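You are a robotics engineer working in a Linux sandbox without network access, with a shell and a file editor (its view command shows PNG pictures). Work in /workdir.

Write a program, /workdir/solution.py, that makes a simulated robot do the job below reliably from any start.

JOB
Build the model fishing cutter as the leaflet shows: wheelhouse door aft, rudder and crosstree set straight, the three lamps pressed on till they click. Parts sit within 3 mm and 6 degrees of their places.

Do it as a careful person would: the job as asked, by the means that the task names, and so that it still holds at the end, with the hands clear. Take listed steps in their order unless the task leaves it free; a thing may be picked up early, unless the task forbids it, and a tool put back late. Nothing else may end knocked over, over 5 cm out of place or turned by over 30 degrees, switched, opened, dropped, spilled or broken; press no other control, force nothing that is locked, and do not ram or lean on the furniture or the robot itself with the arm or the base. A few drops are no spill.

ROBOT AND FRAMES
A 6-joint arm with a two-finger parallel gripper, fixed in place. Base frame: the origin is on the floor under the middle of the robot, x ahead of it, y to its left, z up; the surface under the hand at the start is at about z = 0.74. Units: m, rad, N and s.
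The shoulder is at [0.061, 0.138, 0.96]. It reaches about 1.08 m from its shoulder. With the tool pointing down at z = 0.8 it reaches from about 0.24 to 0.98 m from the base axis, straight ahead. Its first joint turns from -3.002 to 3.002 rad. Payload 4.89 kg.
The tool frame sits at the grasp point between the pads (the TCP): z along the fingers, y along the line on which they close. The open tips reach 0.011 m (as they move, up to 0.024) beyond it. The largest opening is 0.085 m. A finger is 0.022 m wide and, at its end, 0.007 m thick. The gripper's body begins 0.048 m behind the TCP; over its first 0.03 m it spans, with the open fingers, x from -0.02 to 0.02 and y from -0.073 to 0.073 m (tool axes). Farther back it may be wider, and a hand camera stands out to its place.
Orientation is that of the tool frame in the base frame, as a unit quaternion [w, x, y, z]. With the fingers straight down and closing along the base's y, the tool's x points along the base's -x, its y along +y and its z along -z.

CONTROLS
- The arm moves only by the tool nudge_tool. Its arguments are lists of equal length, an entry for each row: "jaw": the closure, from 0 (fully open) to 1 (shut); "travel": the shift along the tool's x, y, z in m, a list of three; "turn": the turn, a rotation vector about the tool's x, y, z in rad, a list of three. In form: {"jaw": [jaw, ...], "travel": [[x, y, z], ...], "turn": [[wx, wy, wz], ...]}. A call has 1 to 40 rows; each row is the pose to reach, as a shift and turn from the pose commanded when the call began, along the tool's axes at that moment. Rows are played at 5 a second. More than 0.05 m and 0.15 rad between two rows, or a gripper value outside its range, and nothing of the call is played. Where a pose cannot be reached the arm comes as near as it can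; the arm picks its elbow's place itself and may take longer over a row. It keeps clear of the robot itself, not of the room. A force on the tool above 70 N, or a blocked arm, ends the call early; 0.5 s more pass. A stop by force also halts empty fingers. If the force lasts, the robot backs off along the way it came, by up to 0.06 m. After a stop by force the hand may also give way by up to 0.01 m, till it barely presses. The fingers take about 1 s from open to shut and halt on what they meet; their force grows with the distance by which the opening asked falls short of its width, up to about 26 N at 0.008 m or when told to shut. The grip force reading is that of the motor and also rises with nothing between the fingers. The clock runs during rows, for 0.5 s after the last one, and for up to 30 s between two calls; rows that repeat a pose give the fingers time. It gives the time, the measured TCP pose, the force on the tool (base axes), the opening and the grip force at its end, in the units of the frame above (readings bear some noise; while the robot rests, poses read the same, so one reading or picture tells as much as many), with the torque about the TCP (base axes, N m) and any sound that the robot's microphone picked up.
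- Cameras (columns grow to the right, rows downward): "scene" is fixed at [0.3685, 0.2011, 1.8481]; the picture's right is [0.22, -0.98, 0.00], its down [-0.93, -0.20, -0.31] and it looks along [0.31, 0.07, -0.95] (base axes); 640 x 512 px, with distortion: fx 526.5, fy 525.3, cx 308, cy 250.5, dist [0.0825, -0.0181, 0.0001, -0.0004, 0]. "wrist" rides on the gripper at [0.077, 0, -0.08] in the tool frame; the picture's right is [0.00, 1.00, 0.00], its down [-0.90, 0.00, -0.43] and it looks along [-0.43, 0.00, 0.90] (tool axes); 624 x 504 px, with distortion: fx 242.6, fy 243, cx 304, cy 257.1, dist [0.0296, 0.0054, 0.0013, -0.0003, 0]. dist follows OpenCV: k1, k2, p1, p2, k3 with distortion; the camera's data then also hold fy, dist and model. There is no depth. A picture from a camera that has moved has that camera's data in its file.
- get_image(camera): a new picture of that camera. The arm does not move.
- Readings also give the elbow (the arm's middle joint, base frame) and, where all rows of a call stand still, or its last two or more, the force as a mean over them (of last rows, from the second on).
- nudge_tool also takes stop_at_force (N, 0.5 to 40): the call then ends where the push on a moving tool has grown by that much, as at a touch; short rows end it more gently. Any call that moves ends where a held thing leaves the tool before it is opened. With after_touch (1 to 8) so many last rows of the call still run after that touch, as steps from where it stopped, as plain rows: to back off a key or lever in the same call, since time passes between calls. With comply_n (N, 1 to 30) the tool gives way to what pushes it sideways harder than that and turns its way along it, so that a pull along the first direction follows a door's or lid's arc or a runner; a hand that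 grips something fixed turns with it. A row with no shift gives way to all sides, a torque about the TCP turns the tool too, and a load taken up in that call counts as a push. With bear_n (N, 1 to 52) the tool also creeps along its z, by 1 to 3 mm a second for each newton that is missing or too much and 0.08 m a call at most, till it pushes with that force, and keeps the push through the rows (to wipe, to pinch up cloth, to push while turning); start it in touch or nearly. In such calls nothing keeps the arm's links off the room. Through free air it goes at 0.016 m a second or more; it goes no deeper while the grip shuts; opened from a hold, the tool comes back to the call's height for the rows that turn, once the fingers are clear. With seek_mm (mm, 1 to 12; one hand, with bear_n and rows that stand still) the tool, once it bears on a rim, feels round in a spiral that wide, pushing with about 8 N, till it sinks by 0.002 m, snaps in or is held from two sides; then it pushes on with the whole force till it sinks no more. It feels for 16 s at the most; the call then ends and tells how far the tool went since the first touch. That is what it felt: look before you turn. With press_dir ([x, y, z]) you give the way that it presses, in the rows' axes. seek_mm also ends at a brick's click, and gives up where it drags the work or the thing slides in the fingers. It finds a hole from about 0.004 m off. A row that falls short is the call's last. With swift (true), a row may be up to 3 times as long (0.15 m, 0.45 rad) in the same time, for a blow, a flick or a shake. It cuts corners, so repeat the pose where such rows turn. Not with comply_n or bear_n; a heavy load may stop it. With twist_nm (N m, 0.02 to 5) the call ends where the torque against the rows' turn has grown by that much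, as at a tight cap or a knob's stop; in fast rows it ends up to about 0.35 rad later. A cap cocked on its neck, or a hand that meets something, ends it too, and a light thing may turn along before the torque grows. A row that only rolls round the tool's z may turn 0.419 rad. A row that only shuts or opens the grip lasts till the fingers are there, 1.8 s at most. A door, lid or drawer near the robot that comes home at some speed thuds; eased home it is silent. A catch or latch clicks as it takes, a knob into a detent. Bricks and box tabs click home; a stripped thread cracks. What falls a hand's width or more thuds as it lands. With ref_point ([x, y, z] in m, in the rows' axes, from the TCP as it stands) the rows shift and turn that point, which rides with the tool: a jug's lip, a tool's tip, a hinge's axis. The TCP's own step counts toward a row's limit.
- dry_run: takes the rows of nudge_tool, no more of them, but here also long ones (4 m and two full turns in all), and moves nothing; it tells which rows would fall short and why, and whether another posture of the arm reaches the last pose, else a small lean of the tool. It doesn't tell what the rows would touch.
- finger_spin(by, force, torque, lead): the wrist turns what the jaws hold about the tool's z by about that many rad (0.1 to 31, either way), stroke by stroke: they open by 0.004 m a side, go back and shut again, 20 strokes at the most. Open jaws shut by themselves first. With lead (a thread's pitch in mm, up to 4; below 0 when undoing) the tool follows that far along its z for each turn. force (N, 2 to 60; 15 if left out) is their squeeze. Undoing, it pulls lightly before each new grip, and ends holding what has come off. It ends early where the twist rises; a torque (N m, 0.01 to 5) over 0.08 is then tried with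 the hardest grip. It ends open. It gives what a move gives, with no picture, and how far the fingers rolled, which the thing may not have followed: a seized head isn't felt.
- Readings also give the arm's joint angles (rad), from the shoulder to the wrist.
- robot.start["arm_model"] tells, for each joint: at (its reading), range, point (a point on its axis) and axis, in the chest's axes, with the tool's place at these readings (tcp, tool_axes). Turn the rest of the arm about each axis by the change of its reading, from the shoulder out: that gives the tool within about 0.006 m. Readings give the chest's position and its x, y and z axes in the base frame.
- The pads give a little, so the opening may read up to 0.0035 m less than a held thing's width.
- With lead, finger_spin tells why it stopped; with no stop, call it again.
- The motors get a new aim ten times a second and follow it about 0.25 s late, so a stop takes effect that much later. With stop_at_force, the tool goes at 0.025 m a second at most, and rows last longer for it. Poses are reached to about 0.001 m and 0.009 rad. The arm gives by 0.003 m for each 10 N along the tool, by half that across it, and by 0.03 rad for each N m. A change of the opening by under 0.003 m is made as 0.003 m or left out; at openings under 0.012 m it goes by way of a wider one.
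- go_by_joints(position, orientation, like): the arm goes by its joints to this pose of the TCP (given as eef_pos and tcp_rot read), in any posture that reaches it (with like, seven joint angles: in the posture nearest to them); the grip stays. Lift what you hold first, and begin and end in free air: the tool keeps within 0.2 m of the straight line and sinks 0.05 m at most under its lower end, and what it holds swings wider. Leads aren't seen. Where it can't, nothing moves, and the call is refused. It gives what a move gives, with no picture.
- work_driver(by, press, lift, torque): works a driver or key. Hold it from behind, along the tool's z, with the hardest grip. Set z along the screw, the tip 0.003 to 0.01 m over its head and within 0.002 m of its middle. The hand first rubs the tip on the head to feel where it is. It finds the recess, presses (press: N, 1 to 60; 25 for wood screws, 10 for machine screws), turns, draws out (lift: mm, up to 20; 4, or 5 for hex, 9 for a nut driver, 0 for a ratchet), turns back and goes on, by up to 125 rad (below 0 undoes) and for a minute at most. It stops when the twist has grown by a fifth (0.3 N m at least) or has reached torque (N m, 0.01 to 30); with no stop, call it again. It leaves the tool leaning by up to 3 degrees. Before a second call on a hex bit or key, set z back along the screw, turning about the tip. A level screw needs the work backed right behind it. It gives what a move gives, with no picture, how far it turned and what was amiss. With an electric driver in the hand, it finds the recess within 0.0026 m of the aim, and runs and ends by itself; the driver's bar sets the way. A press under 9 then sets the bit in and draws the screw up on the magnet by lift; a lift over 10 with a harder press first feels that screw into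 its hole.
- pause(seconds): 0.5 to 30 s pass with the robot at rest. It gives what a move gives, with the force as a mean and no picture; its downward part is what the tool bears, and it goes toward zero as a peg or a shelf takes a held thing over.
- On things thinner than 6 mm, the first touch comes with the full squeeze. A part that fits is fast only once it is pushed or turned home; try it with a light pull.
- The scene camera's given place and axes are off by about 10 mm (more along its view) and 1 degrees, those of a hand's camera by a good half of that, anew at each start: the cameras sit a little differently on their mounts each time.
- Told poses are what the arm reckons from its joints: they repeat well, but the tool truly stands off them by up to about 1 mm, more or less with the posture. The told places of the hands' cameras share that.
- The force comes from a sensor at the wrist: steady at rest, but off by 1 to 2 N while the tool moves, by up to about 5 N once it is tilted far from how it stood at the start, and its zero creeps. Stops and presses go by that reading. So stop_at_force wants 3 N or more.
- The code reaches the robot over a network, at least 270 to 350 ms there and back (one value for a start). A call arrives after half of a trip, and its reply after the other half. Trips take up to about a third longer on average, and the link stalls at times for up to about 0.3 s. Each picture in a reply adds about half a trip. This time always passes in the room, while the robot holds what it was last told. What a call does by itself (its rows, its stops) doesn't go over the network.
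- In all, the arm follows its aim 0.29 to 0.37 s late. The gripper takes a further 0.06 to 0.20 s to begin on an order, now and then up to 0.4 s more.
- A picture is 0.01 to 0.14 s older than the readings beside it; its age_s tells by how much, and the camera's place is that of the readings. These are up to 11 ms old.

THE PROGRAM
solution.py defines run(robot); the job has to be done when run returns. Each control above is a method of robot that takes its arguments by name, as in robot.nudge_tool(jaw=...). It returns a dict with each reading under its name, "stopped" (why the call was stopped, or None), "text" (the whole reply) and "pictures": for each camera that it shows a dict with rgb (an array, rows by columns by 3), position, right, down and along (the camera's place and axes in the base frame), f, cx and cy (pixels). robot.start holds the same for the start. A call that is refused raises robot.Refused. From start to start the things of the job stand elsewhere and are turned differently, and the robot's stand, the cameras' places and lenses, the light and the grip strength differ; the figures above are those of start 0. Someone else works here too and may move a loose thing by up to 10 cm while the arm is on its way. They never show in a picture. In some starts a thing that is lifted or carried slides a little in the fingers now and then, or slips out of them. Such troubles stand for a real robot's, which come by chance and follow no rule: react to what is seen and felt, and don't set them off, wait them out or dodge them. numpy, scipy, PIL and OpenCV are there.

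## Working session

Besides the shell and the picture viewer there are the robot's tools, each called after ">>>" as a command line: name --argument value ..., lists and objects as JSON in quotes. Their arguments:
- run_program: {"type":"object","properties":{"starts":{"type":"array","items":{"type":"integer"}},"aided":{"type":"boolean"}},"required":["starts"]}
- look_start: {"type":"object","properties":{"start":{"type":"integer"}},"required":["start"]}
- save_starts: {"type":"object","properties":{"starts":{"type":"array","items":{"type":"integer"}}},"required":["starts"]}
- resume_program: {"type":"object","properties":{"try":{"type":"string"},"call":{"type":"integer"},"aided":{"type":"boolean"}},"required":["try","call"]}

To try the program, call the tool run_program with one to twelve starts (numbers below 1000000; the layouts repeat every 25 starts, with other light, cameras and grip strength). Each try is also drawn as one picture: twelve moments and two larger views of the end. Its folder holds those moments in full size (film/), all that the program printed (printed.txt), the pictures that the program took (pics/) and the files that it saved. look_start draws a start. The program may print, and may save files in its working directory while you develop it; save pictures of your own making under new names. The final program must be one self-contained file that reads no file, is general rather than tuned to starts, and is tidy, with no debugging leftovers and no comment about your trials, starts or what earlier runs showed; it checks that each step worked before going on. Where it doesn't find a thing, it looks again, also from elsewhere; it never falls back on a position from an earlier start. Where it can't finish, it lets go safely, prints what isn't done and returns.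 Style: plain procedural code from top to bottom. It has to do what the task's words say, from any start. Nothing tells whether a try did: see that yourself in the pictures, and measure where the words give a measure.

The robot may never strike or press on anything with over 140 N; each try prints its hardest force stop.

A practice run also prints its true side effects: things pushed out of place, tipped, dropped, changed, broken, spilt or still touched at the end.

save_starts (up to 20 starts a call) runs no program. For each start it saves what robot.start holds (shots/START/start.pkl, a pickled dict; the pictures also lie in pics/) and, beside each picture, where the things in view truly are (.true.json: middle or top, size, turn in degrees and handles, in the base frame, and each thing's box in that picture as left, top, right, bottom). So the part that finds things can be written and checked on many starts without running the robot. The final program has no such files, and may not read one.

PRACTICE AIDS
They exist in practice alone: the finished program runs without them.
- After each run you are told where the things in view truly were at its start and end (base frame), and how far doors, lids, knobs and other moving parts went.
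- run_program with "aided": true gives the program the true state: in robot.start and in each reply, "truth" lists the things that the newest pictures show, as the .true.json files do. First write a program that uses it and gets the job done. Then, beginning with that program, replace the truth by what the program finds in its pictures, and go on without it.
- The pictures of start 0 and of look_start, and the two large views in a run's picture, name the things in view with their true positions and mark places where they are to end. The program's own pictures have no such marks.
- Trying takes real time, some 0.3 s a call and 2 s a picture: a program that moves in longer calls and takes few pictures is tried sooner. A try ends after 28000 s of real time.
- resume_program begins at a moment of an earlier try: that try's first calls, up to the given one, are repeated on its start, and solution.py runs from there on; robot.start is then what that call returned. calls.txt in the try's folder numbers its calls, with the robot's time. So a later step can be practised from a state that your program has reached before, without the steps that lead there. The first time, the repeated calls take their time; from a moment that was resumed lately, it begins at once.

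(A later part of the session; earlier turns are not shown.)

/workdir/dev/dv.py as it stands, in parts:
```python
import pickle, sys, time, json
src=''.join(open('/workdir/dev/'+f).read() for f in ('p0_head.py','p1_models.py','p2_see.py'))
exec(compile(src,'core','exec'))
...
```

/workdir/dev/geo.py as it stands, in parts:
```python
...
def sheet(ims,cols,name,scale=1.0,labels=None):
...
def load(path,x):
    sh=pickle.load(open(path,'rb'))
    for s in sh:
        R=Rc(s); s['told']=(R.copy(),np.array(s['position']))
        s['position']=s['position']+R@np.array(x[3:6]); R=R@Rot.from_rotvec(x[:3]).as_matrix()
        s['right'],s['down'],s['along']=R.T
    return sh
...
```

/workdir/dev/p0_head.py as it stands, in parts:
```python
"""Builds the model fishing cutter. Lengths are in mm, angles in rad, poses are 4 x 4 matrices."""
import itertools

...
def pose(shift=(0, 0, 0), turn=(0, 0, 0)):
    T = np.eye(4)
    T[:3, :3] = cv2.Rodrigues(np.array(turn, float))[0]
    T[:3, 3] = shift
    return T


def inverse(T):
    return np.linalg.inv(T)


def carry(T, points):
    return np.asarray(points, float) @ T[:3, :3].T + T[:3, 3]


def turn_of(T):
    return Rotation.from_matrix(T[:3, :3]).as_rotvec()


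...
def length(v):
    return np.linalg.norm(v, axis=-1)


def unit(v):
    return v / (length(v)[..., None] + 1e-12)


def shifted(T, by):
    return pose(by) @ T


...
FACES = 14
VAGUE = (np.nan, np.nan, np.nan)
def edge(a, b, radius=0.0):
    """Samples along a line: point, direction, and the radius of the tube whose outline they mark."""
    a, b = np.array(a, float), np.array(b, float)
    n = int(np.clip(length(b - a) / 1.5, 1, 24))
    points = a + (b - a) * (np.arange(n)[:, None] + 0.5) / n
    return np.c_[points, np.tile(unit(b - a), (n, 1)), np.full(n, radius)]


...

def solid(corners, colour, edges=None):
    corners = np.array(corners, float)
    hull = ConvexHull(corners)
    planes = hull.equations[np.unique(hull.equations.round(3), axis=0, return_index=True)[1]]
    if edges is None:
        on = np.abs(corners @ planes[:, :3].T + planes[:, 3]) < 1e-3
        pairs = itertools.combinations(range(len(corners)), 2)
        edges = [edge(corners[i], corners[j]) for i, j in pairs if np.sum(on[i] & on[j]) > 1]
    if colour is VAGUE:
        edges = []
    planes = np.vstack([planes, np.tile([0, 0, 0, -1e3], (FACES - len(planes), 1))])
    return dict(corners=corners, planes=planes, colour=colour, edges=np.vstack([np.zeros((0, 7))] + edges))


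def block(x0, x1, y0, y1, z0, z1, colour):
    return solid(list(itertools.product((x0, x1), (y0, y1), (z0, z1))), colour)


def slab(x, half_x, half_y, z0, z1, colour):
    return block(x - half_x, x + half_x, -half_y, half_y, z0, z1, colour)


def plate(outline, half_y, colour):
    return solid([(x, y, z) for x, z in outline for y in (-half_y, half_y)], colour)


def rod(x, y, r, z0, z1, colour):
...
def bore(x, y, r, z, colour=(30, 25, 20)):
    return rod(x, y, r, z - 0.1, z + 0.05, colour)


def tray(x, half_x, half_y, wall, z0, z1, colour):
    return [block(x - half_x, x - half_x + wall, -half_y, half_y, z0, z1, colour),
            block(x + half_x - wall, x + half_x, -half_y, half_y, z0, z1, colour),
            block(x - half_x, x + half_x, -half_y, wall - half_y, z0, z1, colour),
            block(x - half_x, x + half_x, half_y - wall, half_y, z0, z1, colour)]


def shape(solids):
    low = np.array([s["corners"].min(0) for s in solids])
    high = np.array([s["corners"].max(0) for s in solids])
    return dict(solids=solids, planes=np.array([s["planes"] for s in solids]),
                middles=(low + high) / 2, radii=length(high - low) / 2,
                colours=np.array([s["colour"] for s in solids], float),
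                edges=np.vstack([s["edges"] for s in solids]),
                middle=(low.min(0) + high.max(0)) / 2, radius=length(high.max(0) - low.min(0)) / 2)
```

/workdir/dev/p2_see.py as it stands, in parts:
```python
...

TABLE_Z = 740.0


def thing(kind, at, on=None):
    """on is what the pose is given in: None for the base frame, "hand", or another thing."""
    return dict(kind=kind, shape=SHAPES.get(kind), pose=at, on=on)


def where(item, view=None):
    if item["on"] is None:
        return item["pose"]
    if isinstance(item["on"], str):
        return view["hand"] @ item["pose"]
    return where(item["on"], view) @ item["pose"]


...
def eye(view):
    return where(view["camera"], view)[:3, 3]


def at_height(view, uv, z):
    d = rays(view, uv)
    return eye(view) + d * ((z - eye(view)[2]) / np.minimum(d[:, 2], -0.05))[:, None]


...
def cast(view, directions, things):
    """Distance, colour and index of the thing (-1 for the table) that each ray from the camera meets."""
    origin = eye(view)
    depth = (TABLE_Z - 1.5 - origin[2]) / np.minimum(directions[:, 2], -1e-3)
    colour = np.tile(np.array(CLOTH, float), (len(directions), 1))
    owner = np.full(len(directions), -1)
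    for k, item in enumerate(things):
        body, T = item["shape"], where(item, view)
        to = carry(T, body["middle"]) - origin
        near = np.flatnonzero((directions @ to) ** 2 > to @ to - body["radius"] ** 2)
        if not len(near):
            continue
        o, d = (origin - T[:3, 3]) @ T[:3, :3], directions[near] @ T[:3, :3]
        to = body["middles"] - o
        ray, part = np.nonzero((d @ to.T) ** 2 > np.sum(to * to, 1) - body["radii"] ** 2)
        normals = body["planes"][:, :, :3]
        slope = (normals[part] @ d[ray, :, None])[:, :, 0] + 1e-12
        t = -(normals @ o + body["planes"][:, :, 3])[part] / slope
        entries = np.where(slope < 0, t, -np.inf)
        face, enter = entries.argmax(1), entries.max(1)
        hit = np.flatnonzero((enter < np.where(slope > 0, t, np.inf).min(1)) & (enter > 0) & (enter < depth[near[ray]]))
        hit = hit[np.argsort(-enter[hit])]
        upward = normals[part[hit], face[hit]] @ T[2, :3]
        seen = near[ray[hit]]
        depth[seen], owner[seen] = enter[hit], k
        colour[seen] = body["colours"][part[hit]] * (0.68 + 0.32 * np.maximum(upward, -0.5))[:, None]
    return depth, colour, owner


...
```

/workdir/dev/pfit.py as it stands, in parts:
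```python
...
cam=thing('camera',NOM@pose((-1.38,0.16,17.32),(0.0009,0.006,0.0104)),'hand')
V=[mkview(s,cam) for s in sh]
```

View /workdir/v/a.png

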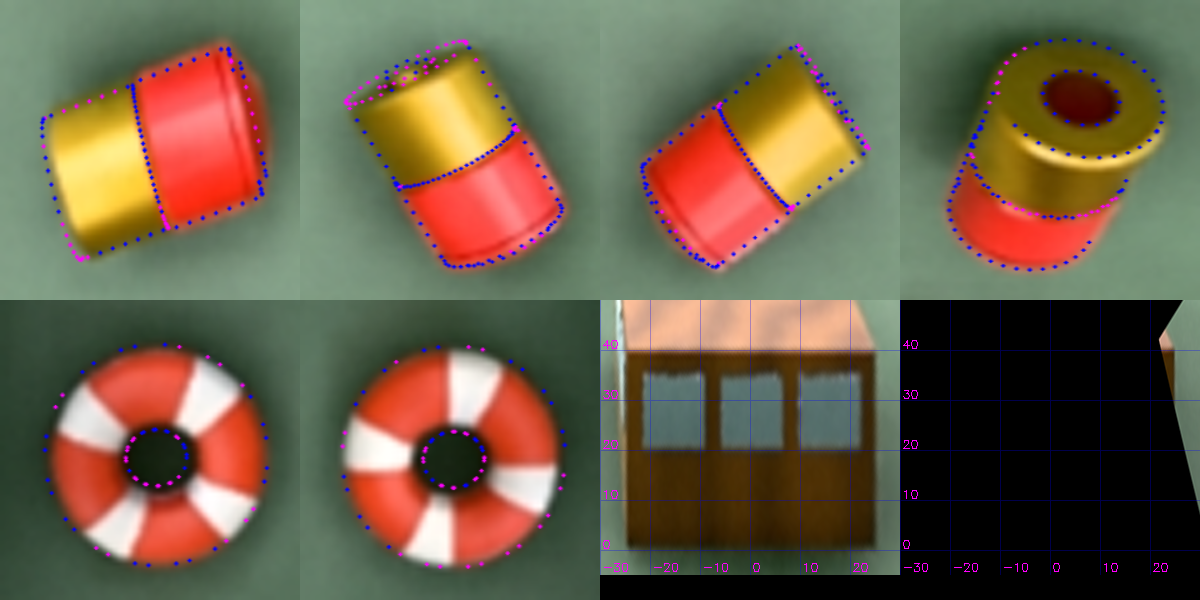

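```bash
cd /workdir/dev; python - <<'E'
import pickle,json,glob
sh=pickle.load(open('../runs/004_start11/shots.pkl','rb'))
seen={}
for s in sh:
    for t in s['truth'] or []:
        seen[(t['name'],str(t.get('middle',t.get('top'))))]=t
for k,t in seen.items(): print({a:b for a,b in t.items() if a!='box'})
print(sh[0].keys())
st=pickle.load(open('../shots/11/start.pkl','rb')); print({k:v for k,v in st.items() if k not in('pictures','text','arm_model','truth')})
E
cat > t2.py <<'E'
from geo import *
ims=[pickle.load(open('../shots/%d/start.pkl'%i,'rb'))['pictures']['scene']['rgb'] for i in range(12)]
sheet(ims,4,'a.png',0.6,labels=range(12))
E
python t2.py
```

```text
{'name': 'cutter hull', 'centre': [0.713, -0.132, 0.821], 'size': [0.399, 0.126, 0.162], 'yaw': -90.0, 'tilt': 0, 'foot_top_z': [0.74, 0.902]}
{'name': 'engine casing', 'centre': [0.713, -0.476, 0.76], 'size': [0.1, 0.056, 0.04], 'yaw': 34.0, 'tilt': 0, 'foot_top_z': [0.74, 0.78]}
{'name': 'wheelhouse', 'centre': [0.54, -0.253, 0.76], 'size': [0.048, 0.05, 0.04], 'yaw': -28.0, 'tilt': 0, 'foot_top_z': [0.74, 0.78]}
{'name': 'wheelhouse roof', 'centre': [0.859, -0.339, 0.744], 'size': [0.056, 0.058, 0.009], 'yaw': 68.0, 'tilt': 0, 'foot_top_z': [0.74, 0.749]}
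{'name': 'funnel', 'centre': [0.48, -0.404, 0.764], 'size': [0.02, 0.02, 0.048], 'yaw': -137.0, 'tilt': 0, 'foot_top_z': [0.74, 0.788]}
{'name': 'fish hatch', 'centre': [0.582, -0.351, 0.755], 'size': [0.05, 0.056, 0.031], 'yaw': -123.0, 'tilt': 0, 'foot_top_z': [0.74, 0.771]}
{'name': 'lifebuoy', 'centre': [0.824, -0.074, 0.745], 'size': [0.033, 0.031, 0.01], 'yaw': 170.0, 'tilt': 0, 'foot_top_z': [0.74, 0.75]}
{'name': 'fish box', 'centre': [0.891, -0.129, 0.751], 'size': [0.028, 0.048, 0.023], 'yaw': 158.0, 'tilt': 0, 'foot_top_z': [0.74, 0.763]}
{'name': 'capstan', 'centre': [0.558, 0.012, 0.752], 'size': [0.024, 0.024, 0.025], 'yaw': -140.0, 'tilt': 0, 'foot_top_z': [0.74, 0.765]}
{'name': 'main mast', 'centre': [0.657, 0.21, 0.822], 'size': [0.012, 0.012, 0.14], 'yaw': -73.0, 'tilt': 0, 'foot_top_z': [0.752, 0.892]}
{'name': 'crosstree', 'centre': [0.547, -0.592, 0.744], 'size': [0.014, 0.068, 0.009], 'yaw': 161.0, 'tilt': 0, 'foot_top_z': [0.74, 0.749]}
{'name': 'mizzen mast', 'centre': [0.592, 0.226, 0.82], 'size': [0.076, 0.012, 0.138], 'yaw': -73.0, 'tilt': 2, 'foot_top_z': [0.75, 0.89]}
{'name': 'danish flag', 'centre': [0.543, 0.195, 0.782], 'size': [0.05, 0.014, 0.031], 'yaw': -73.0, 'tilt': 3, 'foot_top_z': [0.765, 0.799]}
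{'name': 'rudder', 'centre': [0.488, 0.18, 0.792], 'size': [0.051, 0.012, 0.074], 'yaw': -73.0, 'tilt': 3, 'foot_top_z': [0.754, 0.831]}
{'name': 'red side lamp', 'centre': [0.461, -0.293, 0.747], 'size': [0.015, 0.015, 0.024], 'yaw': 27.0, 'tilt': 90, 'foot_top_z': [0.74, 0.755]}
dict_keys(['position', 'right', 'down', 'along', 'f', 'cx', 'cy', 'fy', 'dist', 'model', 'age_s', 'rgb', 'tag', 'p', 'R', 'truth', 'width', 'q'])
{'stopped': None, 'time': 0.0, 'eef_pos': [0.4881, 0.2192, 1.1132], 'tcp_rot': [0.0, -0.001, 1.0, 0.0], 'ft_force': [0.0, 0.0, 0.0], 'torque': [0.0, 0.0, 0.0], 'width': 0.0852, 'gripper_force': 0.1, 'joint angles': [0.19, -0.068, 0.0, 1.712, 1.644, 1.571, 0.19], 'elbow': [0.0301, 0.0011, 1.3839], 'chest position': [-0.0, -0.0, 0.9599], 'chest axes': [[1.0, 0.0, 0.0], [0.0, 1.0, 0.0], [0.0, 0.0, 1.0]]}
```

View /workdir/v/a.png

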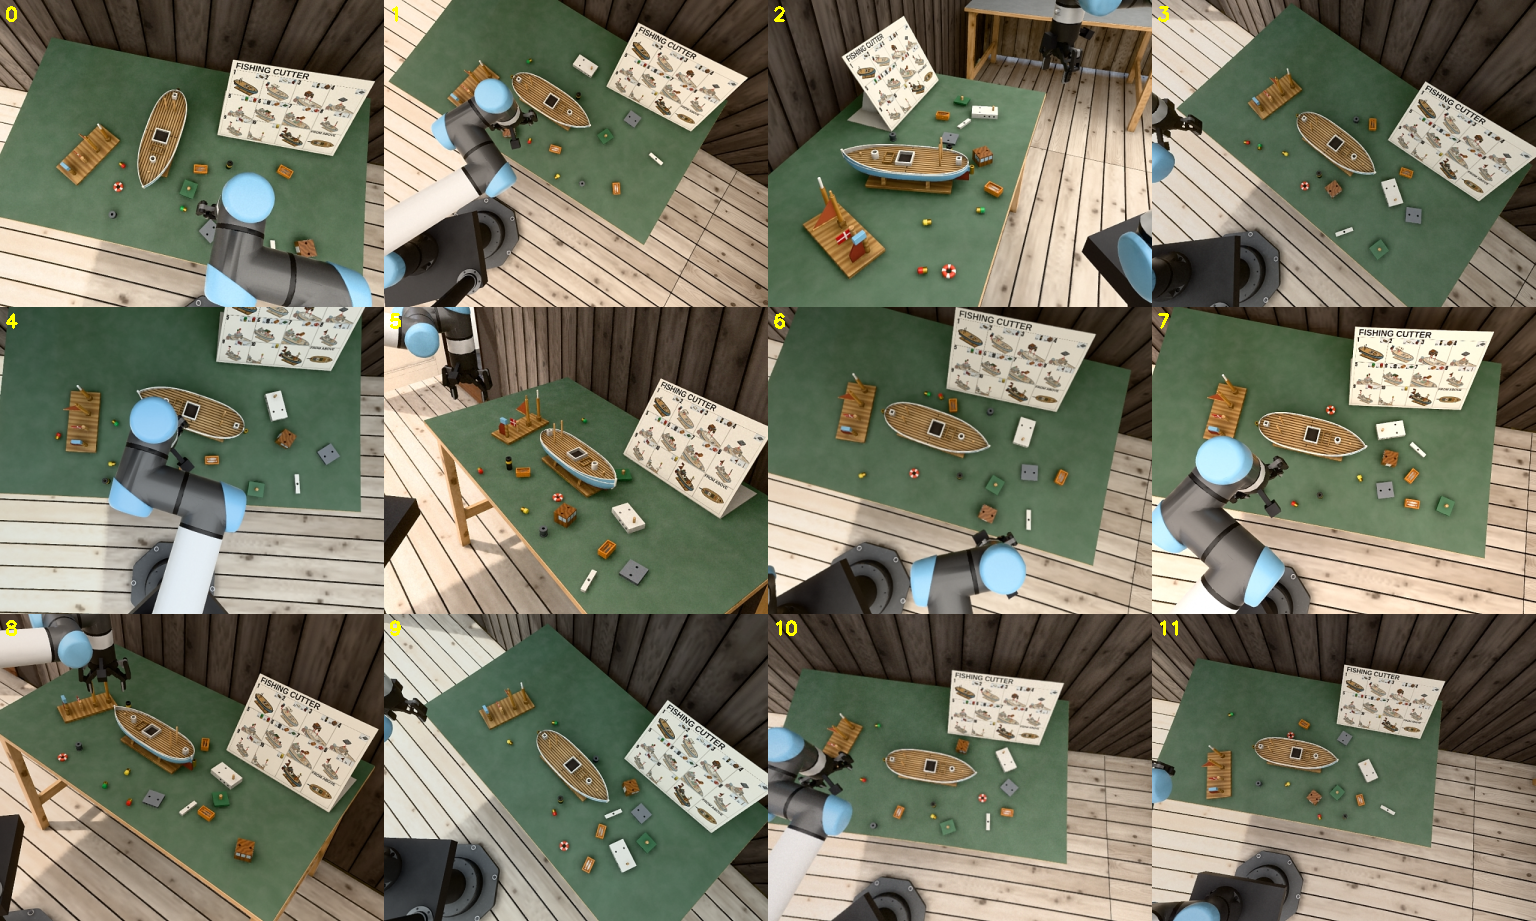

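```bash
cd /workdir/dev; cat > t2.py <<'E'
from pfit import *
cam['pose']=pickle.load(open('hull.pkl','rb'))[2]
st=pickle.load(open('../shots/11/start.pkl','rb')); s=st['pictures']['scene']
T=np.eye(4); T[:3,:3]=Rotation.from_matrix(np.array([s['right'],s['down'],s['along']]).T).as_matrix(); T[:3,3]=np.array(s['position'])*1000
v=dict(camera=thing('c',T),lens=np.array([[s['f'],0,s['cx']],[0,s['fy'],s['cy']],[0,0,1.]]),dist=np.array(s['dist'],float),rgb=s['rgb'].astype('f4'))
cv2.imwrite('../v/a.png',np.hstack([cv2.resize(s['rgb'][60:360,60:540],None,fx=1.68,fy=1.68,interpolation=cv2.INTER_CUBIC),V[6]['raw']])[:,:,::-1])
for i in range(91):
    r=V[i]['rgb']; 
    for name,m in (('green',(r[...,1]>130)&(r[...,1]>2.0*r[...,0])&(r[...,1]>1.5*r[...,2])),):
        if m.sum()>60 and i>70: 
            uv=np.argwhere(m)[:,::-1]; print(i,name,m.sum(),at_height(V[i],np.median(uv,0),748),np.median(r[m],0))
E
python t2.py
```

```text
74 green 175 [[880.0912 232.1701 748.    ]] [ 39.3701 179.1509  80.5263]
75 green 86 [[880.0193 231.8456 748.    ]] [ 51.6807 170.7886  81.48  ]
76 green 382 [[878.3407 232.3192 748.    ]] [ 33.1967 185.9603  79.3701]
77 green 136 [[880.3725 228.9503 748.    ]] [ 35.5372 187.7483  88.62  ]
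80 green 185 [[881.161  231.8234 748.    ]] [ 39.5349 176.9255  78.75  ]
81 green 68 [[880.3875 232.3301 748.    ]] [ 54.7619 168.535   79.7368]
83 green 133 [[880.0989 229.411  748.    ]] [ 37.3984 185.2941  89.2913]
87 green 77 [[882.751  232.9552 748.    ]] [ 50.7576 169.7853  82.1739]
```

View /workdir/v/a.png

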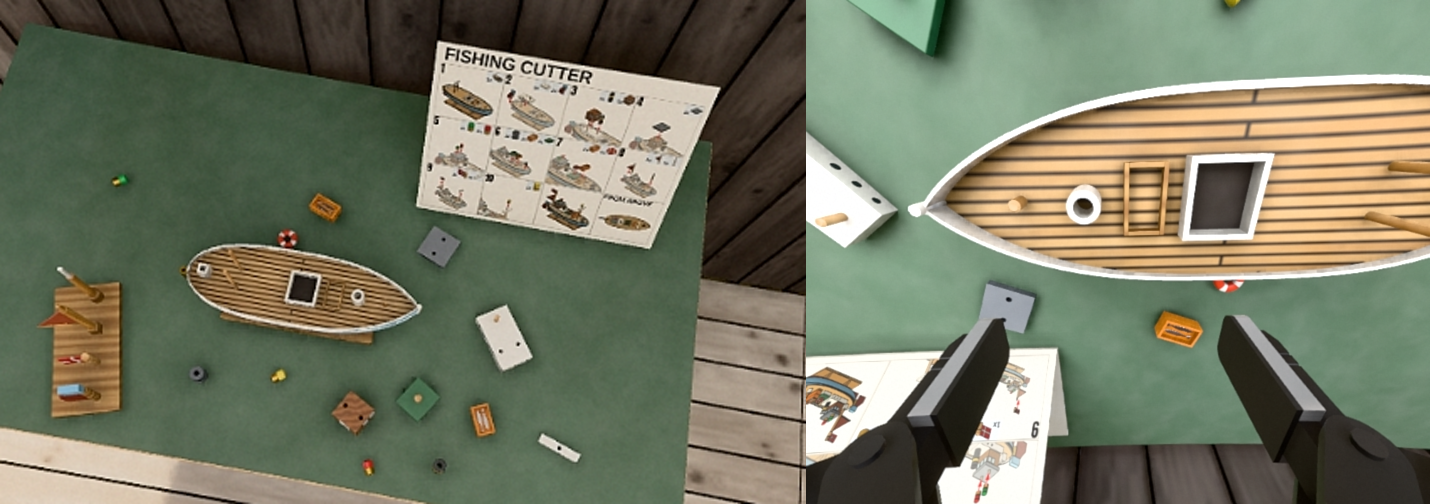

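```bash
cd /workdir/dev; cat >> t2.py <<'E'
P=lambda a,b,z: at_height(v,[(a/1.68+60,b/1.68+60)],z)[0]
print(P(418,206,740),P(651,247,740),P(438,42,995),P(720,88,995),P(279,376,747),P(120,181,747),P(368,466,747),P(710,140,740),P(22,26,740))
print(at_height(V[6],[(250,349),(262,433)],739))
E
python t2.py | tail -3
python - <<'E'
s=open('p0_head.py').read()
s=s[:s.index('def solid(')]+'''def solid(corners, colour, edges=None):
    corners = np.array(corners, float)
    hull = ConvexHull(corners)
    planes = hull.equations[np.unique(hull.equations.round(3), axis=0, return_index=True)[1]]
    if colour is VAGUE:
        edges = []
    if edges is None:
        on = np.abs(corners @ planes[:, :3].T + planes[:, 3]) < 1e-3
        pairs = itertools.combinations(range(len(corners)), 2)
        edges = [edge(corners[i], corners[j]) for i, j in pairs if np.sum(on[i] & on[j]) > 1]
    planes = np.vstack([planes, np.tile([0, 0, 0, -1e3], (FACES - len(planes), 1))])
    return dict(corners=corners, planes=planes, colour=colour, edges=np.vstack([np.zeros((0, 7))] + edges),
                triangles=corners[hull.simplices])


'''+s[s.index('def block('):s.index('def shape(')]+'''def shape(solids):
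    low = np.array([s["corners"].min(0) for s in solids])
    high = np.array([s["corners"].max(0) for s in solids])
    return dict(solids=solids, planes=np.array([s["planes"] for s in solids]),
                corners=np.vstack([s["corners"] for s in solids]), edges=np.vstack([s["edges"] for s in solids]),
                colours=np.array([s["colour"] for s in solids], float),
                middles=(low + high) / 2, radii=length(high - low) / 2,
                middle=(low.min(0) + high.max(0)) / 2, radius=length(high.max(0) - low.min(0)) / 2)


def skin(body):
    """Points all over a shape's surface."""
    if "skin" not in body:
        spacing, points = np.clip(body["radius"] / 30, 3, 12), [body["corners"]]
        for a, b, c in np.vstack([s["triangles"] for s in body["solids"]]):
            n = int(max(length(a - b), length(b - c), length(c - a)) / spacing) + 1
            i, j = np.triu_indices(n + 1)
            points.append((np.outer(i, a) + np.outer(j - i, b) + np.outer(n - j, c)) / n)
        points = np.vstack(points)
        body["skin"] = points[np.unique((points / spacing).round(), axis=0, return_index=True)[1]]
    return body["skin"]

'''
open('p0_head.py','w').write(s)
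E
cat > p1_models.py <<'E'

# ---------------------------------------------------------------- the kit: x forward, y to port, z up from a part's foot

CLOTH = (108, 138, 112)
WHITE, WOOD, TEAK, DECK = (235, 238, 230), (225, 180, 115), (215, 155, 65), (202, 167, 115)
BRASS, RED, ORANGE, GLASS = (180, 148, 35), (210, 62, 45), (212, 144, 50), (175, 205, 220)
BLACK, DARK, GREY, SKY = (10, 10, 10), (35, 32, 25), (105, 108, 100), (150, 200, 215)
RAIL = [(-182.7, 0, 91.2), (-176, 21.6, 90.5), (-155, 41.3, 89.6), (-110, 57.3, 88.3), (-50, 62.9, 87), (10, 63.2, 87),
        (70, 59.1, 88.8), (120, 47.3, 92.2), (165, 26.4, 96.4), (194, 1.0, 100.9)]


def hull_body():
    mirrored = [(x, -y, z) for x, y, z in RAIL[:0:-1]] + RAIL
    spline = CubicSpline(np.arange(len(mirrored)), mirrored)
    t = np.linspace(0, len(mirrored) - 1, 55)
    outer = spline(t)
    inner = outer + 3.5 * unit(np.cross(spline(t, 1), (0, 0, 1)))
    solids = []
    for i in range(len(t) - 1):
        top, along = np.array([outer[i], outer[i + 1], inner[i], inner[i + 1]]), unit(spline(t[i], 1))
        marks = [edge(p - along, p + along) for p in (outer[i], inner[i])]
        solids.append(solid(np.vstack([top, top * (0.98, 0.98, 0) + (0, 0, 81)]), WHITE, marks))
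    side = outer[len(t) // 2:]
    for a, b in zip(side[:-3:3], side[3::3]):
        rim = np.array([(p[0] * 0.98, s * p[1] * 0.98, 82) for p in (a, b) for s in (1, -1)])
        solids.append(solid(np.vstack([rim, rim - (0, 0, 1)]), DECK, []))
        solids.append(solid(np.vstack([rim - (0, 0, 0.5), rim * (0.95, 0.8, 0.4)]), VAGUE))
    for k in range(-5, 6):
        aft, fore = [(-172, 180), (-172, 172), (-168, 160), (-160, 145), (-148, 125), (-128, 100)][abs(k)]
        solids.append(block(aft, fore, 8.87 * k - 1.15, 8.87 * k + 1.15, 81.9, 82.03, (110, 90, 64)))
    return solids + [slab(0, 132, 52, 0, 10, VAGUE), slab(0, 80, 36, 10, 40, VAGUE), block(-188, 172, -4, 4, 16, 70, VAGUE),
                     block(186, 200, -4, 4, 60, 108, VAGUE), block(-186, -177, -4, 4, 60, 94, VAGUE)]


def lamp(colour):
    return shape([rod(0, 0, 7, 0, 10.7, BRASS), rod(0, 0, 7.3, 10.7, 22, colour), rod(0, 0, 5.5, 22, 23.3, colour),
                  bore(0, 0, 3.2, 0, (75, 35, 5))])


def lifebuoy():
    solids = []
    for i in range(12):
        ends = [pose(turn=(0, 0, (i + k) * np.pi / 6)) for k in (-0.5, 0.5)]
        section = [(11.5 + 5 * np.cos(a), 0, 5 + 5 * np.sin(a)) for a in np.arange(8) * np.pi / 4]
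        a, b = (carry(T, (11.7, 0, 5)) for T in ends)
        marks = [edge(a, b, 5), edge(a, b, -5), edge(*(carry(ends[0], (r, 0, 9.7)) for r in (9.5, 13.5)))]
        solids.append(solid(np.vstack([carry(T, section) for T in ends]), WHITE if i % 3 == 0 else RED, marks))
    return shape(solids)


def dowel_holes(x, z, colour):
    return [bore(x, y, 3.5, z, colour) for y in (-16, 16)]


def leaflet():
    sheet = [(0, 0), (3, 0), (-156, 258), (-159, 256)]
    return shape([plate(sheet, 210, WHITE), solid([(x, y, z) for x, z in ((-6, 0), (-160, 250), (-215, 0)) for y in (-208, 208)], VAGUE)])


SHAPES = {
    "hull": shape(hull_body() + tray(5.5, 24.1, 27.1, 4.3, 82, 93.8, WHITE) + tray(55.5, 14, 24, 3, 82, 88.7, (195, 145, 80)) + [
        slab(5.5, 19.8, 22.8, 82, 82.5, (55, 50, 45)),
        rod(95.5, 0, 10.6, 82, 103.8, WHITE), bore(95.5, 0, 6, 103.8, GREY),
        slab(-154.5, 8.1, 8.1, 82, 103.8, WHITE), slab(-154.5, 4.25, 4.25, 103.7, 103.85, GREY),
        rod(139.5, 0, 4, 82, 96.5, WOOD), rod(-193.3, 0, 6.6, 48.5, 76, BRASS), bore(-193.3, 0, 3.2, 76),
        rod(-101.5, 16, 3, 82, 161.5, WOOD), rod(-101.5, -16, 3, 82, 161.5, WOOD)]),
    "rack": shape([block(-69.6, 34.6, -194.7, 24, 0, 12, (190, 151, 99)), rod(0, 0, 10.5, 12, 33.6, (165, 118, 55)),
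                   block(-8, 8, -65, -49, 12, 33.6, (165, 118, 55)), rod(0, -112.7, 5.5, 12, 26, (165, 118, 55)),
                   rod(0, -169.7, 6.5, 12, 71, (125, 80, 25))]),
    "leaflet": leaflet(),
    "casing": shape([slab(0, 50, 28, 0, 20, WHITE), rod(32, 0, 4, 20, 38.6, WOOD)] + dowel_holes(-20, 20, GREY)),
    "wheelhouse": shape([slab(0, 23.8, 24.7, 0, 40.2, (152, 100, 48)), block(-24.2, -23, -9.2, 9.2, 2.5, 37, WHITE)]
                        + [block(x - 6.2, x + 6.2, -25.1, 25.1, 21.3, 35.8, GLASS) for x in (0, 15)]
                        + [block(23, 24.2, y - 6.2, y + 6.2, 21.3, 35.8, GLASS) for y in (-15.5, 0, 15.5)]
                        + dowel_holes(0, 40.2, (54, 27, 5))),
    "roof": shape([slab(0, 28, 29, 0, 8.5, (140, 150, 156))] + dowel_holes(0, 8.5, BLACK) + dowel_holes(0, 0, BLACK)),
    "funnel": shape([rod(0, 0, 9.85, 0, 28.4, DARK), rod(0, 0, 9.85, 28.4, 38.8, (260, 220, 37)),
                     rod(0, 0, 9.85, 38.8, 48, (52, 55, 54)), bore(0, 0, 4.35, 48, BLACK)]),
    "hatch": shape([slab(0, 19.3, 22.3, 0, 7.5, VAGUE), slab(0, 25, 28, 7.5, 15.5, (72, 128, 88)), rod(0, 0, 5.5, 15.5, 29.6, WOOD)]),
    "box": shape([slab(0, 10.5, 20.5, 0, 4.3, VAGUE), slab(0, 14, 24, 4.3, 16, ORANGE), slab(0, 7, 18, 16, 17, VAGUE)]
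                 + tray(0, 14, 24, 3.1, 16, 23, ORANGE)),
    "capstan": shape([rod(0, 0, 12, 0, 4, (70, 80, 82)), rod(0, 0, 9.5, 4, 15.5, (55, 65, 68)),
                      rod(0, 0, 12, 15.5, 25, (98, 108, 112)), bore(0, 0, 4.3, 25, BLACK)]),
    "crosstree": shape([slab(0, 7.1, 34, 0, 8.7, WHITE), bore(0, 0, 3.8, 8.7, GREY), bore(0, 0, 3.8, 0, GREY)]),
    "lifebuoy": lifebuoy(),
    "red lamp": lamp((220, 67, 50)), "green lamp": lamp((45, 185, 88)), "yellow lamp": lamp((225, 215, 60)),
    "main mast": shape([rod(0, 0, 5.75, 0, 105, TEAK), rod(0, 0, 3.4, 105, 139.2, (290, 295, 285))]),
    "mizzen mast": shape([slab(0, 4, 4, 0, 22, TEAK), rod(0, 0, 5.8, 22, 119.3, TEAK), rod(0, 0, 2.9, 119.3, 135.5, TEAK),
                          plate([(-5, 48.2), (-66.6, 54.3), (-5, 114.2)], 0.8, (222, 110, 55)),
                          plate([(-5, 44.8), (-69.4, 50.6), (-69.4, 54.6), (-5, 48.8)], 2, WOOD)]),
    "flag": shape([rod(0, 0, 7, 0, 30.7, (205, 160, 100)), block(-42.5, -6.5, -1, 1, 4, 31, RED),
                   block(-42.7, -6.5, -1.2, 1.2, 15, 20.1, WHITE), block(-22.2, -17.6, -1.25, 1.25, 3.7, 31.3, WHITE)]),
    "rudder": shape([block(-26.3, 4.5, -5.8, 5.8, 0, 19.3, SKY), rod(0, 0, 2.8, -22, 0, VAGUE),
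                     plate([(-9.6, 0), (-26.3, 0), (-45.8, -26), (-45.8, -54.3), (-9.6, -54.3)], 3, (115, 35, 15))]),
}
E
python - <<'E'
s=open('p2_see.py').read()
s=s.replace('TABLE_Z = 740.0\n','state = {"table": 740.0, "things": [], "held": None}\n').replace('(TABLE_Z - 1.5','(state["table"] - 1.5')
s=s.replace('''        return view["hand"] @ item["pose"]''','''        return (view or state)["hand"] @ item["pose"]''')
open('p2_see.py','w').write(s)
E
cat > p3_arm.py <<'E'

# ---------------------------------------------------------------- the arm: reach, room and motion

FULL_WIDTH, STRETCH, ROLL = 85.2, 803.0, 2.88
UP = np.array([0.0, 0.0, 1.0])
CAMERA_MOUNT = pose((77, 0, -80), (0, -0.4444, 0)) @ pose(turn=(0, 0, np.pi / 2))


class GiveUp(Exception):
    pass


def tip_reach(width):
    return np.sqrt(58 ** 2 - (width / 2 - 5.5) ** 2) - 33.6


def finger_solids(width, margin=0.0):
    tip, half, solids = tip_reach(width), width / 2, []
    for outline_yz, half_x in (
            ([(half, tip), (half + 7, tip), (half + 7, tip - 38), (half, tip - 38)], 11),
            ([(half + 7, tip - 8), (half + 12.5, tip - 11), (half + 14, tip - 42), (half + 7, tip - 42)], 8),
            ([(half + 1.5, tip - 38), (half + 14, tip - 38), (half + 14, tip - 48), (22, -78), (7, -78), (7, -72)], 19.5),
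            ([(half + 7, tip - 36), (half + 20, tip - 36), (half + 33, tip - 46), (max(half + 33, 60), -72), (40, -92), (25, -70)], 13.5)):
        grown = outline_yz + margin * np.sign(outline_yz - np.mean(outline_yz, 0))
        for side in (1, -1):
            solids.append(solid([(x, side * y, z) for y, z in grown for x in (-half_x - margin, half_x + margin)], VAGUE))
    return solids + [block(-20, 20, -37, 37, -78, -48, VAGUE)]


@functools.lru_cache(None)
def hand_shape(width):
    return shape(finger_solids(width) + [rod(0, 0, 44, -200, -78, VAGUE), block(30, 100, -26, 26, -118, -70, VAGUE)])


def hand_with(width, item=None, hold=None):
    """The hand's shape, with a box round the item where hold is that item's pose in the hand."""
    if item is None:
        return hand_shape(round(width))
    corners = item["shape"]["corners"]
    box = list(itertools.product(*zip(corners.min(0), corners.max(0))))
    return shape(hand_shape(round(width))["solids"] + [solid(carry(hold, box), VAGUE)])


def posture(T):
    """The arm's joints for a hand pose, how far it is stretched, and the roll of its last joint."""
    wrist = T[:3, 3] - 242 * T[:3, 2] - state["shoulder"]
    swing = np.arctan2(wrist[1], wrist[0]) - np.arcsin(min(134 / length(wrist[:2]), 1))
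    side = np.array([-np.sin(swing), np.cos(swing), 0])
    out = unit(np.cross(T[:3, 2], side))
    reach = wrist - 100 * out - 134 * side
    stretch = length(reach)
    along = (425 ** 2 - 392 ** 2 + stretch ** 2) / (2 * stretch)
    elbow = unit(reach) * along + np.cross(unit(reach), side) * np.sqrt(max(425 ** 2 - along ** 2, 0))
    joints = state["shoulder"] + np.array([138 * side, elbow + 138 * side, elbow, reach, reach + 134 * side, wrist])
    return joints, stretch, np.arctan2(np.cross(T[:3, 0], out) @ T[:3, 2], -out @ T[:3, 0])


def reachable(T):
    _, stretch, roll = posture(T)
    return 230 < stretch < STRETCH and abs(roll) < ROLL and T[2, 2] < -0.4


def hand_at(point, pointing, roll):
    """The hand pose with its fingers along pointing and the last joint at roll."""
    T, z = pose(point), unit(np.array(pointing, float))
    y = unit(np.cross(z, (1, 0, 0)))
    T[:3, :3] = np.column_stack([np.cross(y, z), y, z])
    return T @ pose(turn=(0, 0, roll - posture(T)[2]))


def drawn_in(T):
    """The same pose, moved toward the robot as far as it takes to be in reach."""
    roll = posture(T)[2]
    while posture(T)[1] > STRETCH - 1:
        T = hand_at(T[:3, 3] - 4 * unit((T[:3, 3] - state["shoulder"]) * (1, 1, 0)), T[:3, 2], roll)
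    return T


def obstacles(*without):
    return np.vstack([carry(where(t), skin(t["shape"])) for t in state["things"]
                      if t["on"] != "hand" and not any(t is w for w in without)])


def clearance(T, body, points):
    """The least gap, up to 30 mm, from the hand and the arm to the points."""
    local = carry(inverse(T), points)
    local = local[np.all((local > body["corners"].min(0) - 30) & (local < body["corners"].max(0) + 30), axis=1)]
    planes = body["planes"].reshape(-1, 4)
    gap = (local @ planes[:, :3].T + planes[:, 3]).reshape(len(local), len(body["planes"]), FACES).max(2).min(initial=30)
    joints = posture(T)[0]
    high = points[points[:, 2] > joints[:, 2].min() - 100]
    for a, b in zip(joints, joints[1:]):
        nearest = a + np.outer(np.clip((high - a) @ (b - a) / ((b - a) @ (b - a)), 0, 1), b - a)
        gap = min(gap, length(high - nearest).min(initial=999) - 68)
    return gap


def over_table(T, body):
    return carry(T, body["corners"])[:, 2].min() - state["table"]


def note(reply):
    w, x, y, z = reply["tcp_rot"]
    state["read"] = pose(np.array(reply["eef_pos"]) * 1000, Rotation.from_quat([x, y, z, w]).as_rotvec())
    state["hand"] = shifted(state["read"], state["offset"])
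    state["width"] = reply["width"] * 1000
    state["force"] = np.array(reply["ft_force"])
    return reply


def play(poses, **options):
    """Takes the hand through the poses. Returns the last reply."""
    while poses:
        rows = [inverse(state["hand"]) @ T for T in poses[:40]]
        rows = list(itertools.takewhile(lambda row: length(turn_of(row)) < 2.2, rows))
        reply = note(state["robot"].nudge_tool(jaw=[state["jaw"]] * len(rows), travel=[(r[:3, 3] / 1000).tolist() for r in rows],
                                               turn=[turn_of(r).tolist() for r in rows], **options))
        log("   play", len(rows), options, (state["hand"][:3, 3] - poses[len(rows) - 1][:3, 3]).round(1), state["force"].round(1), round(state["width"], 1), reply["stopped"] or "")  # DEV
        poses = [] if reply["stopped"] else poses[len(rows):]
    return reply


def straight(start, end, step=40.0):
    change = inverse(start) @ end
    n = int(max(length(change[:3, 3]) / step, length(turn_of(change)) / 0.11)) + 1
    return [start @ pose(change[:3, 3] * (i + 1) / n, turn_of(change) * (i + 1) / n) for i in range(n)]


def slide(end, step=40.0, **options):
    return play(straight(state["hand"], end, step) + [end], **options)


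def set_width(width):
    state["jaw"] = float(np.clip(1 - width / FULL_WIDTH, 0, 1))
    return play([state["hand"]] * 3)


def route(start, end, height):
    """Up to the height, round the robot and down again."""
    ends = []
    for T in (start, end):
        x, y, z = T[:3, 3] - state["shoulder"] * (1, 1, 0)
        bearing = np.arctan2(y, x)
        ends.append(np.r_[bearing, np.hypot(x, y), z, T[:3, 2] @ pose(turn=(0, 0, bearing))[:3, :3], posture(T)[2]])
    corners = [ends[0]] + [np.r_[e[:2], max(e[2], height), e[3:]] for e in ends] + [ends[1]]
    poses = [start]
    for a, b in zip(corners, corners[1:]):
        change = np.abs(b - a)
        n = int(max(length(change[:3] * (max(a[1], b[1]), 1, 1)) / 42, (change[0] + length(change[3:6]) + change[6]) / 0.13) + 0.999)
        for v in np.linspace(a, b, n + 1)[1:]:
            swing = pose(state["shoulder"] * (1, 1, 0), (0, 0, v[0]))
            poses += straight(poses[-1], drawn_in(hand_at(carry(swing, (v[1], 0, v[2])), swing[:3, :3] @ v[3:6], v[6])), 46)
    return poses[1:] + straight(poses[-1], end)


def go(end, width=None):
    """Takes the hand, with what it holds, to a pose by the lowest route that is clear."""
    held, start, points = state["held"], state["hand"], obstacles()
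    body = hand_with(max(state["width"], width or 0), held, held and held["pose"])
    wanted = min(20, clearance(start, body, points) - 2, clearance(end, body, points) - 2)
    best = (-np.inf, None)
    for height in min(start[2, 3], end[2, 3]) + np.arange(0, 330, 30):
        poses = route(start, end, height)
        gap = min(min(clearance(T, body, points), over_table(T, body)) for T in poses)
        best = max(best, (gap, poses), key=lambda b: b[0])
        if gap >= wanted:
            break
    if width is not None:
        state["jaw"] = float(np.clip(1 - width / FULL_WIDTH, 0, 1))
    log("  go", end[:3, 3].round(), "height", round(height), "gap", round(best[0], 1), "wanted", round(wanted, 1))  # DEV
    play(best[1] + [end])
    miss = inverse(end) @ state["hand"]
    return length(miss[:3, 3]) < 5 and length(turn_of(miss)) < 0.05


def make_view(picture, camera):
    told = pose(np.array(picture["position"]) * 1000)
    told[:3, :3] = Rotation.from_matrix(np.column_stack([picture[k] for k in ("right", "down", "along")])).as_matrix()
    rgb = picture["rgb"].astype(np.float32)
    some = rgb[::3, ::3].reshape(-1, 3)
    green = (some[:, 1] > 1.08 * some[:, 0]) & (some[:, 1] > 1.08 * some[:, 2]) & (some[:, 1] > 45)
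    if green.sum() > 300:
        state["gain"] = (CLOTH / np.median(some[green], 0)).astype(np.float32)
    lens = np.array([[picture["f"], 0, picture["cx"]], [0, picture.get("fy", picture["f"]), picture["cy"]], [0, 0, 1]])
    return dict(rgb=rgb * state.get("gain", 1), lens=lens, dist=np.array(picture.get("dist", np.zeros(5)), float),
                camera=camera or thing("camera", told), hand=told @ inverse(CAMERA_MOUNT), fingers=[])


def look():
    picture = state["robot"].get_image(camera="wrist")["pictures"]["wrist"]
    view = make_view(picture, state["camera"])
    view["fingers"] = [dict(shape=shape(finger_solids(state["width"], 0.8)), pose=np.eye(4), on="hand")]
    state["offset"] = view["hand"][:3, 3] - state["read"][:3, 3]
    state["hand"] = shifted(state["read"], state["offset"])
    keep(view, picture)  # DEV
    return view
E
sed -i 's/^import itertools/import functools\nimport itertools/' p0_head.py
python - <<'E'
exec(''.join(open(f).read() for f in ('p0_head.py','p1_models.py','p2_see.py','p3_arm.py')))
print(CAMERA_MOUNT.round(4)); print({k:len(skin(s)) for k,s in SHAPES.items()})
state['shoulder']=np.array([60,0,960.]); T=pose((488.1,219.2,1113.2),(0,np.pi,0)); print(posture(T))
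E
```

```text
[ 905.0308 -270.8257  740.    ] [ 897.7418 -683.4383  740.    ] [1054.8709 -274.1081  995.    ] [1045.6316 -686.8968  995.    ] [560.7957 -97.8084 747.    ] [854.9295 253.0042 747.    ] [ 442.4182 -270.8846  747.    ] [1119.966  -766.2181  740.    ] [1127.3047  512.5993  740.    ]
[[ 933.4924 -287.9153  739.    ]
 [1119.35   -286.9428  739.    ]]
[[  0.      -0.9029  -0.4299  77.    ]
 [  1.       0.       0.       0.    ]
 [  0.      -0.4299   0.9029 -80.    ]
 [  0.       0.       0.       1.    ]]
{'hull': 5068, 'rack': 3427, 'leaflet': 6247, 'casing': 2016, 'wheelhouse': 1886, 'roof': 950, 'funnel': 492, 'hatch': 1114, 'box': 1018, 'capstan': 400, 'crosstree': 334, 'lifebuoy': 324, 'red lamp': 176, 'green lamp': 176, 'yellow lamp': 176, 'main mast': 675, 'mizzen mast': 1003, 'flag': 314, 'rudder': 803}
(array([[  33.81869593,  135.49368737,  960.        ],
       [   5.31736254,  129.98640441, 1384.00748086],
       [  31.49866661,   -5.50728296, 1384.00748086],
       [ 415.33859426,   68.66170642, 1355.2       ],
       [ 389.91616857,  200.22804053, 1355.2       ],
       [ 488.1       ,  219.2       , 1355.2       ]]), np.float64(535.8759058773672), np.float64(0.1908765465097397))
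```

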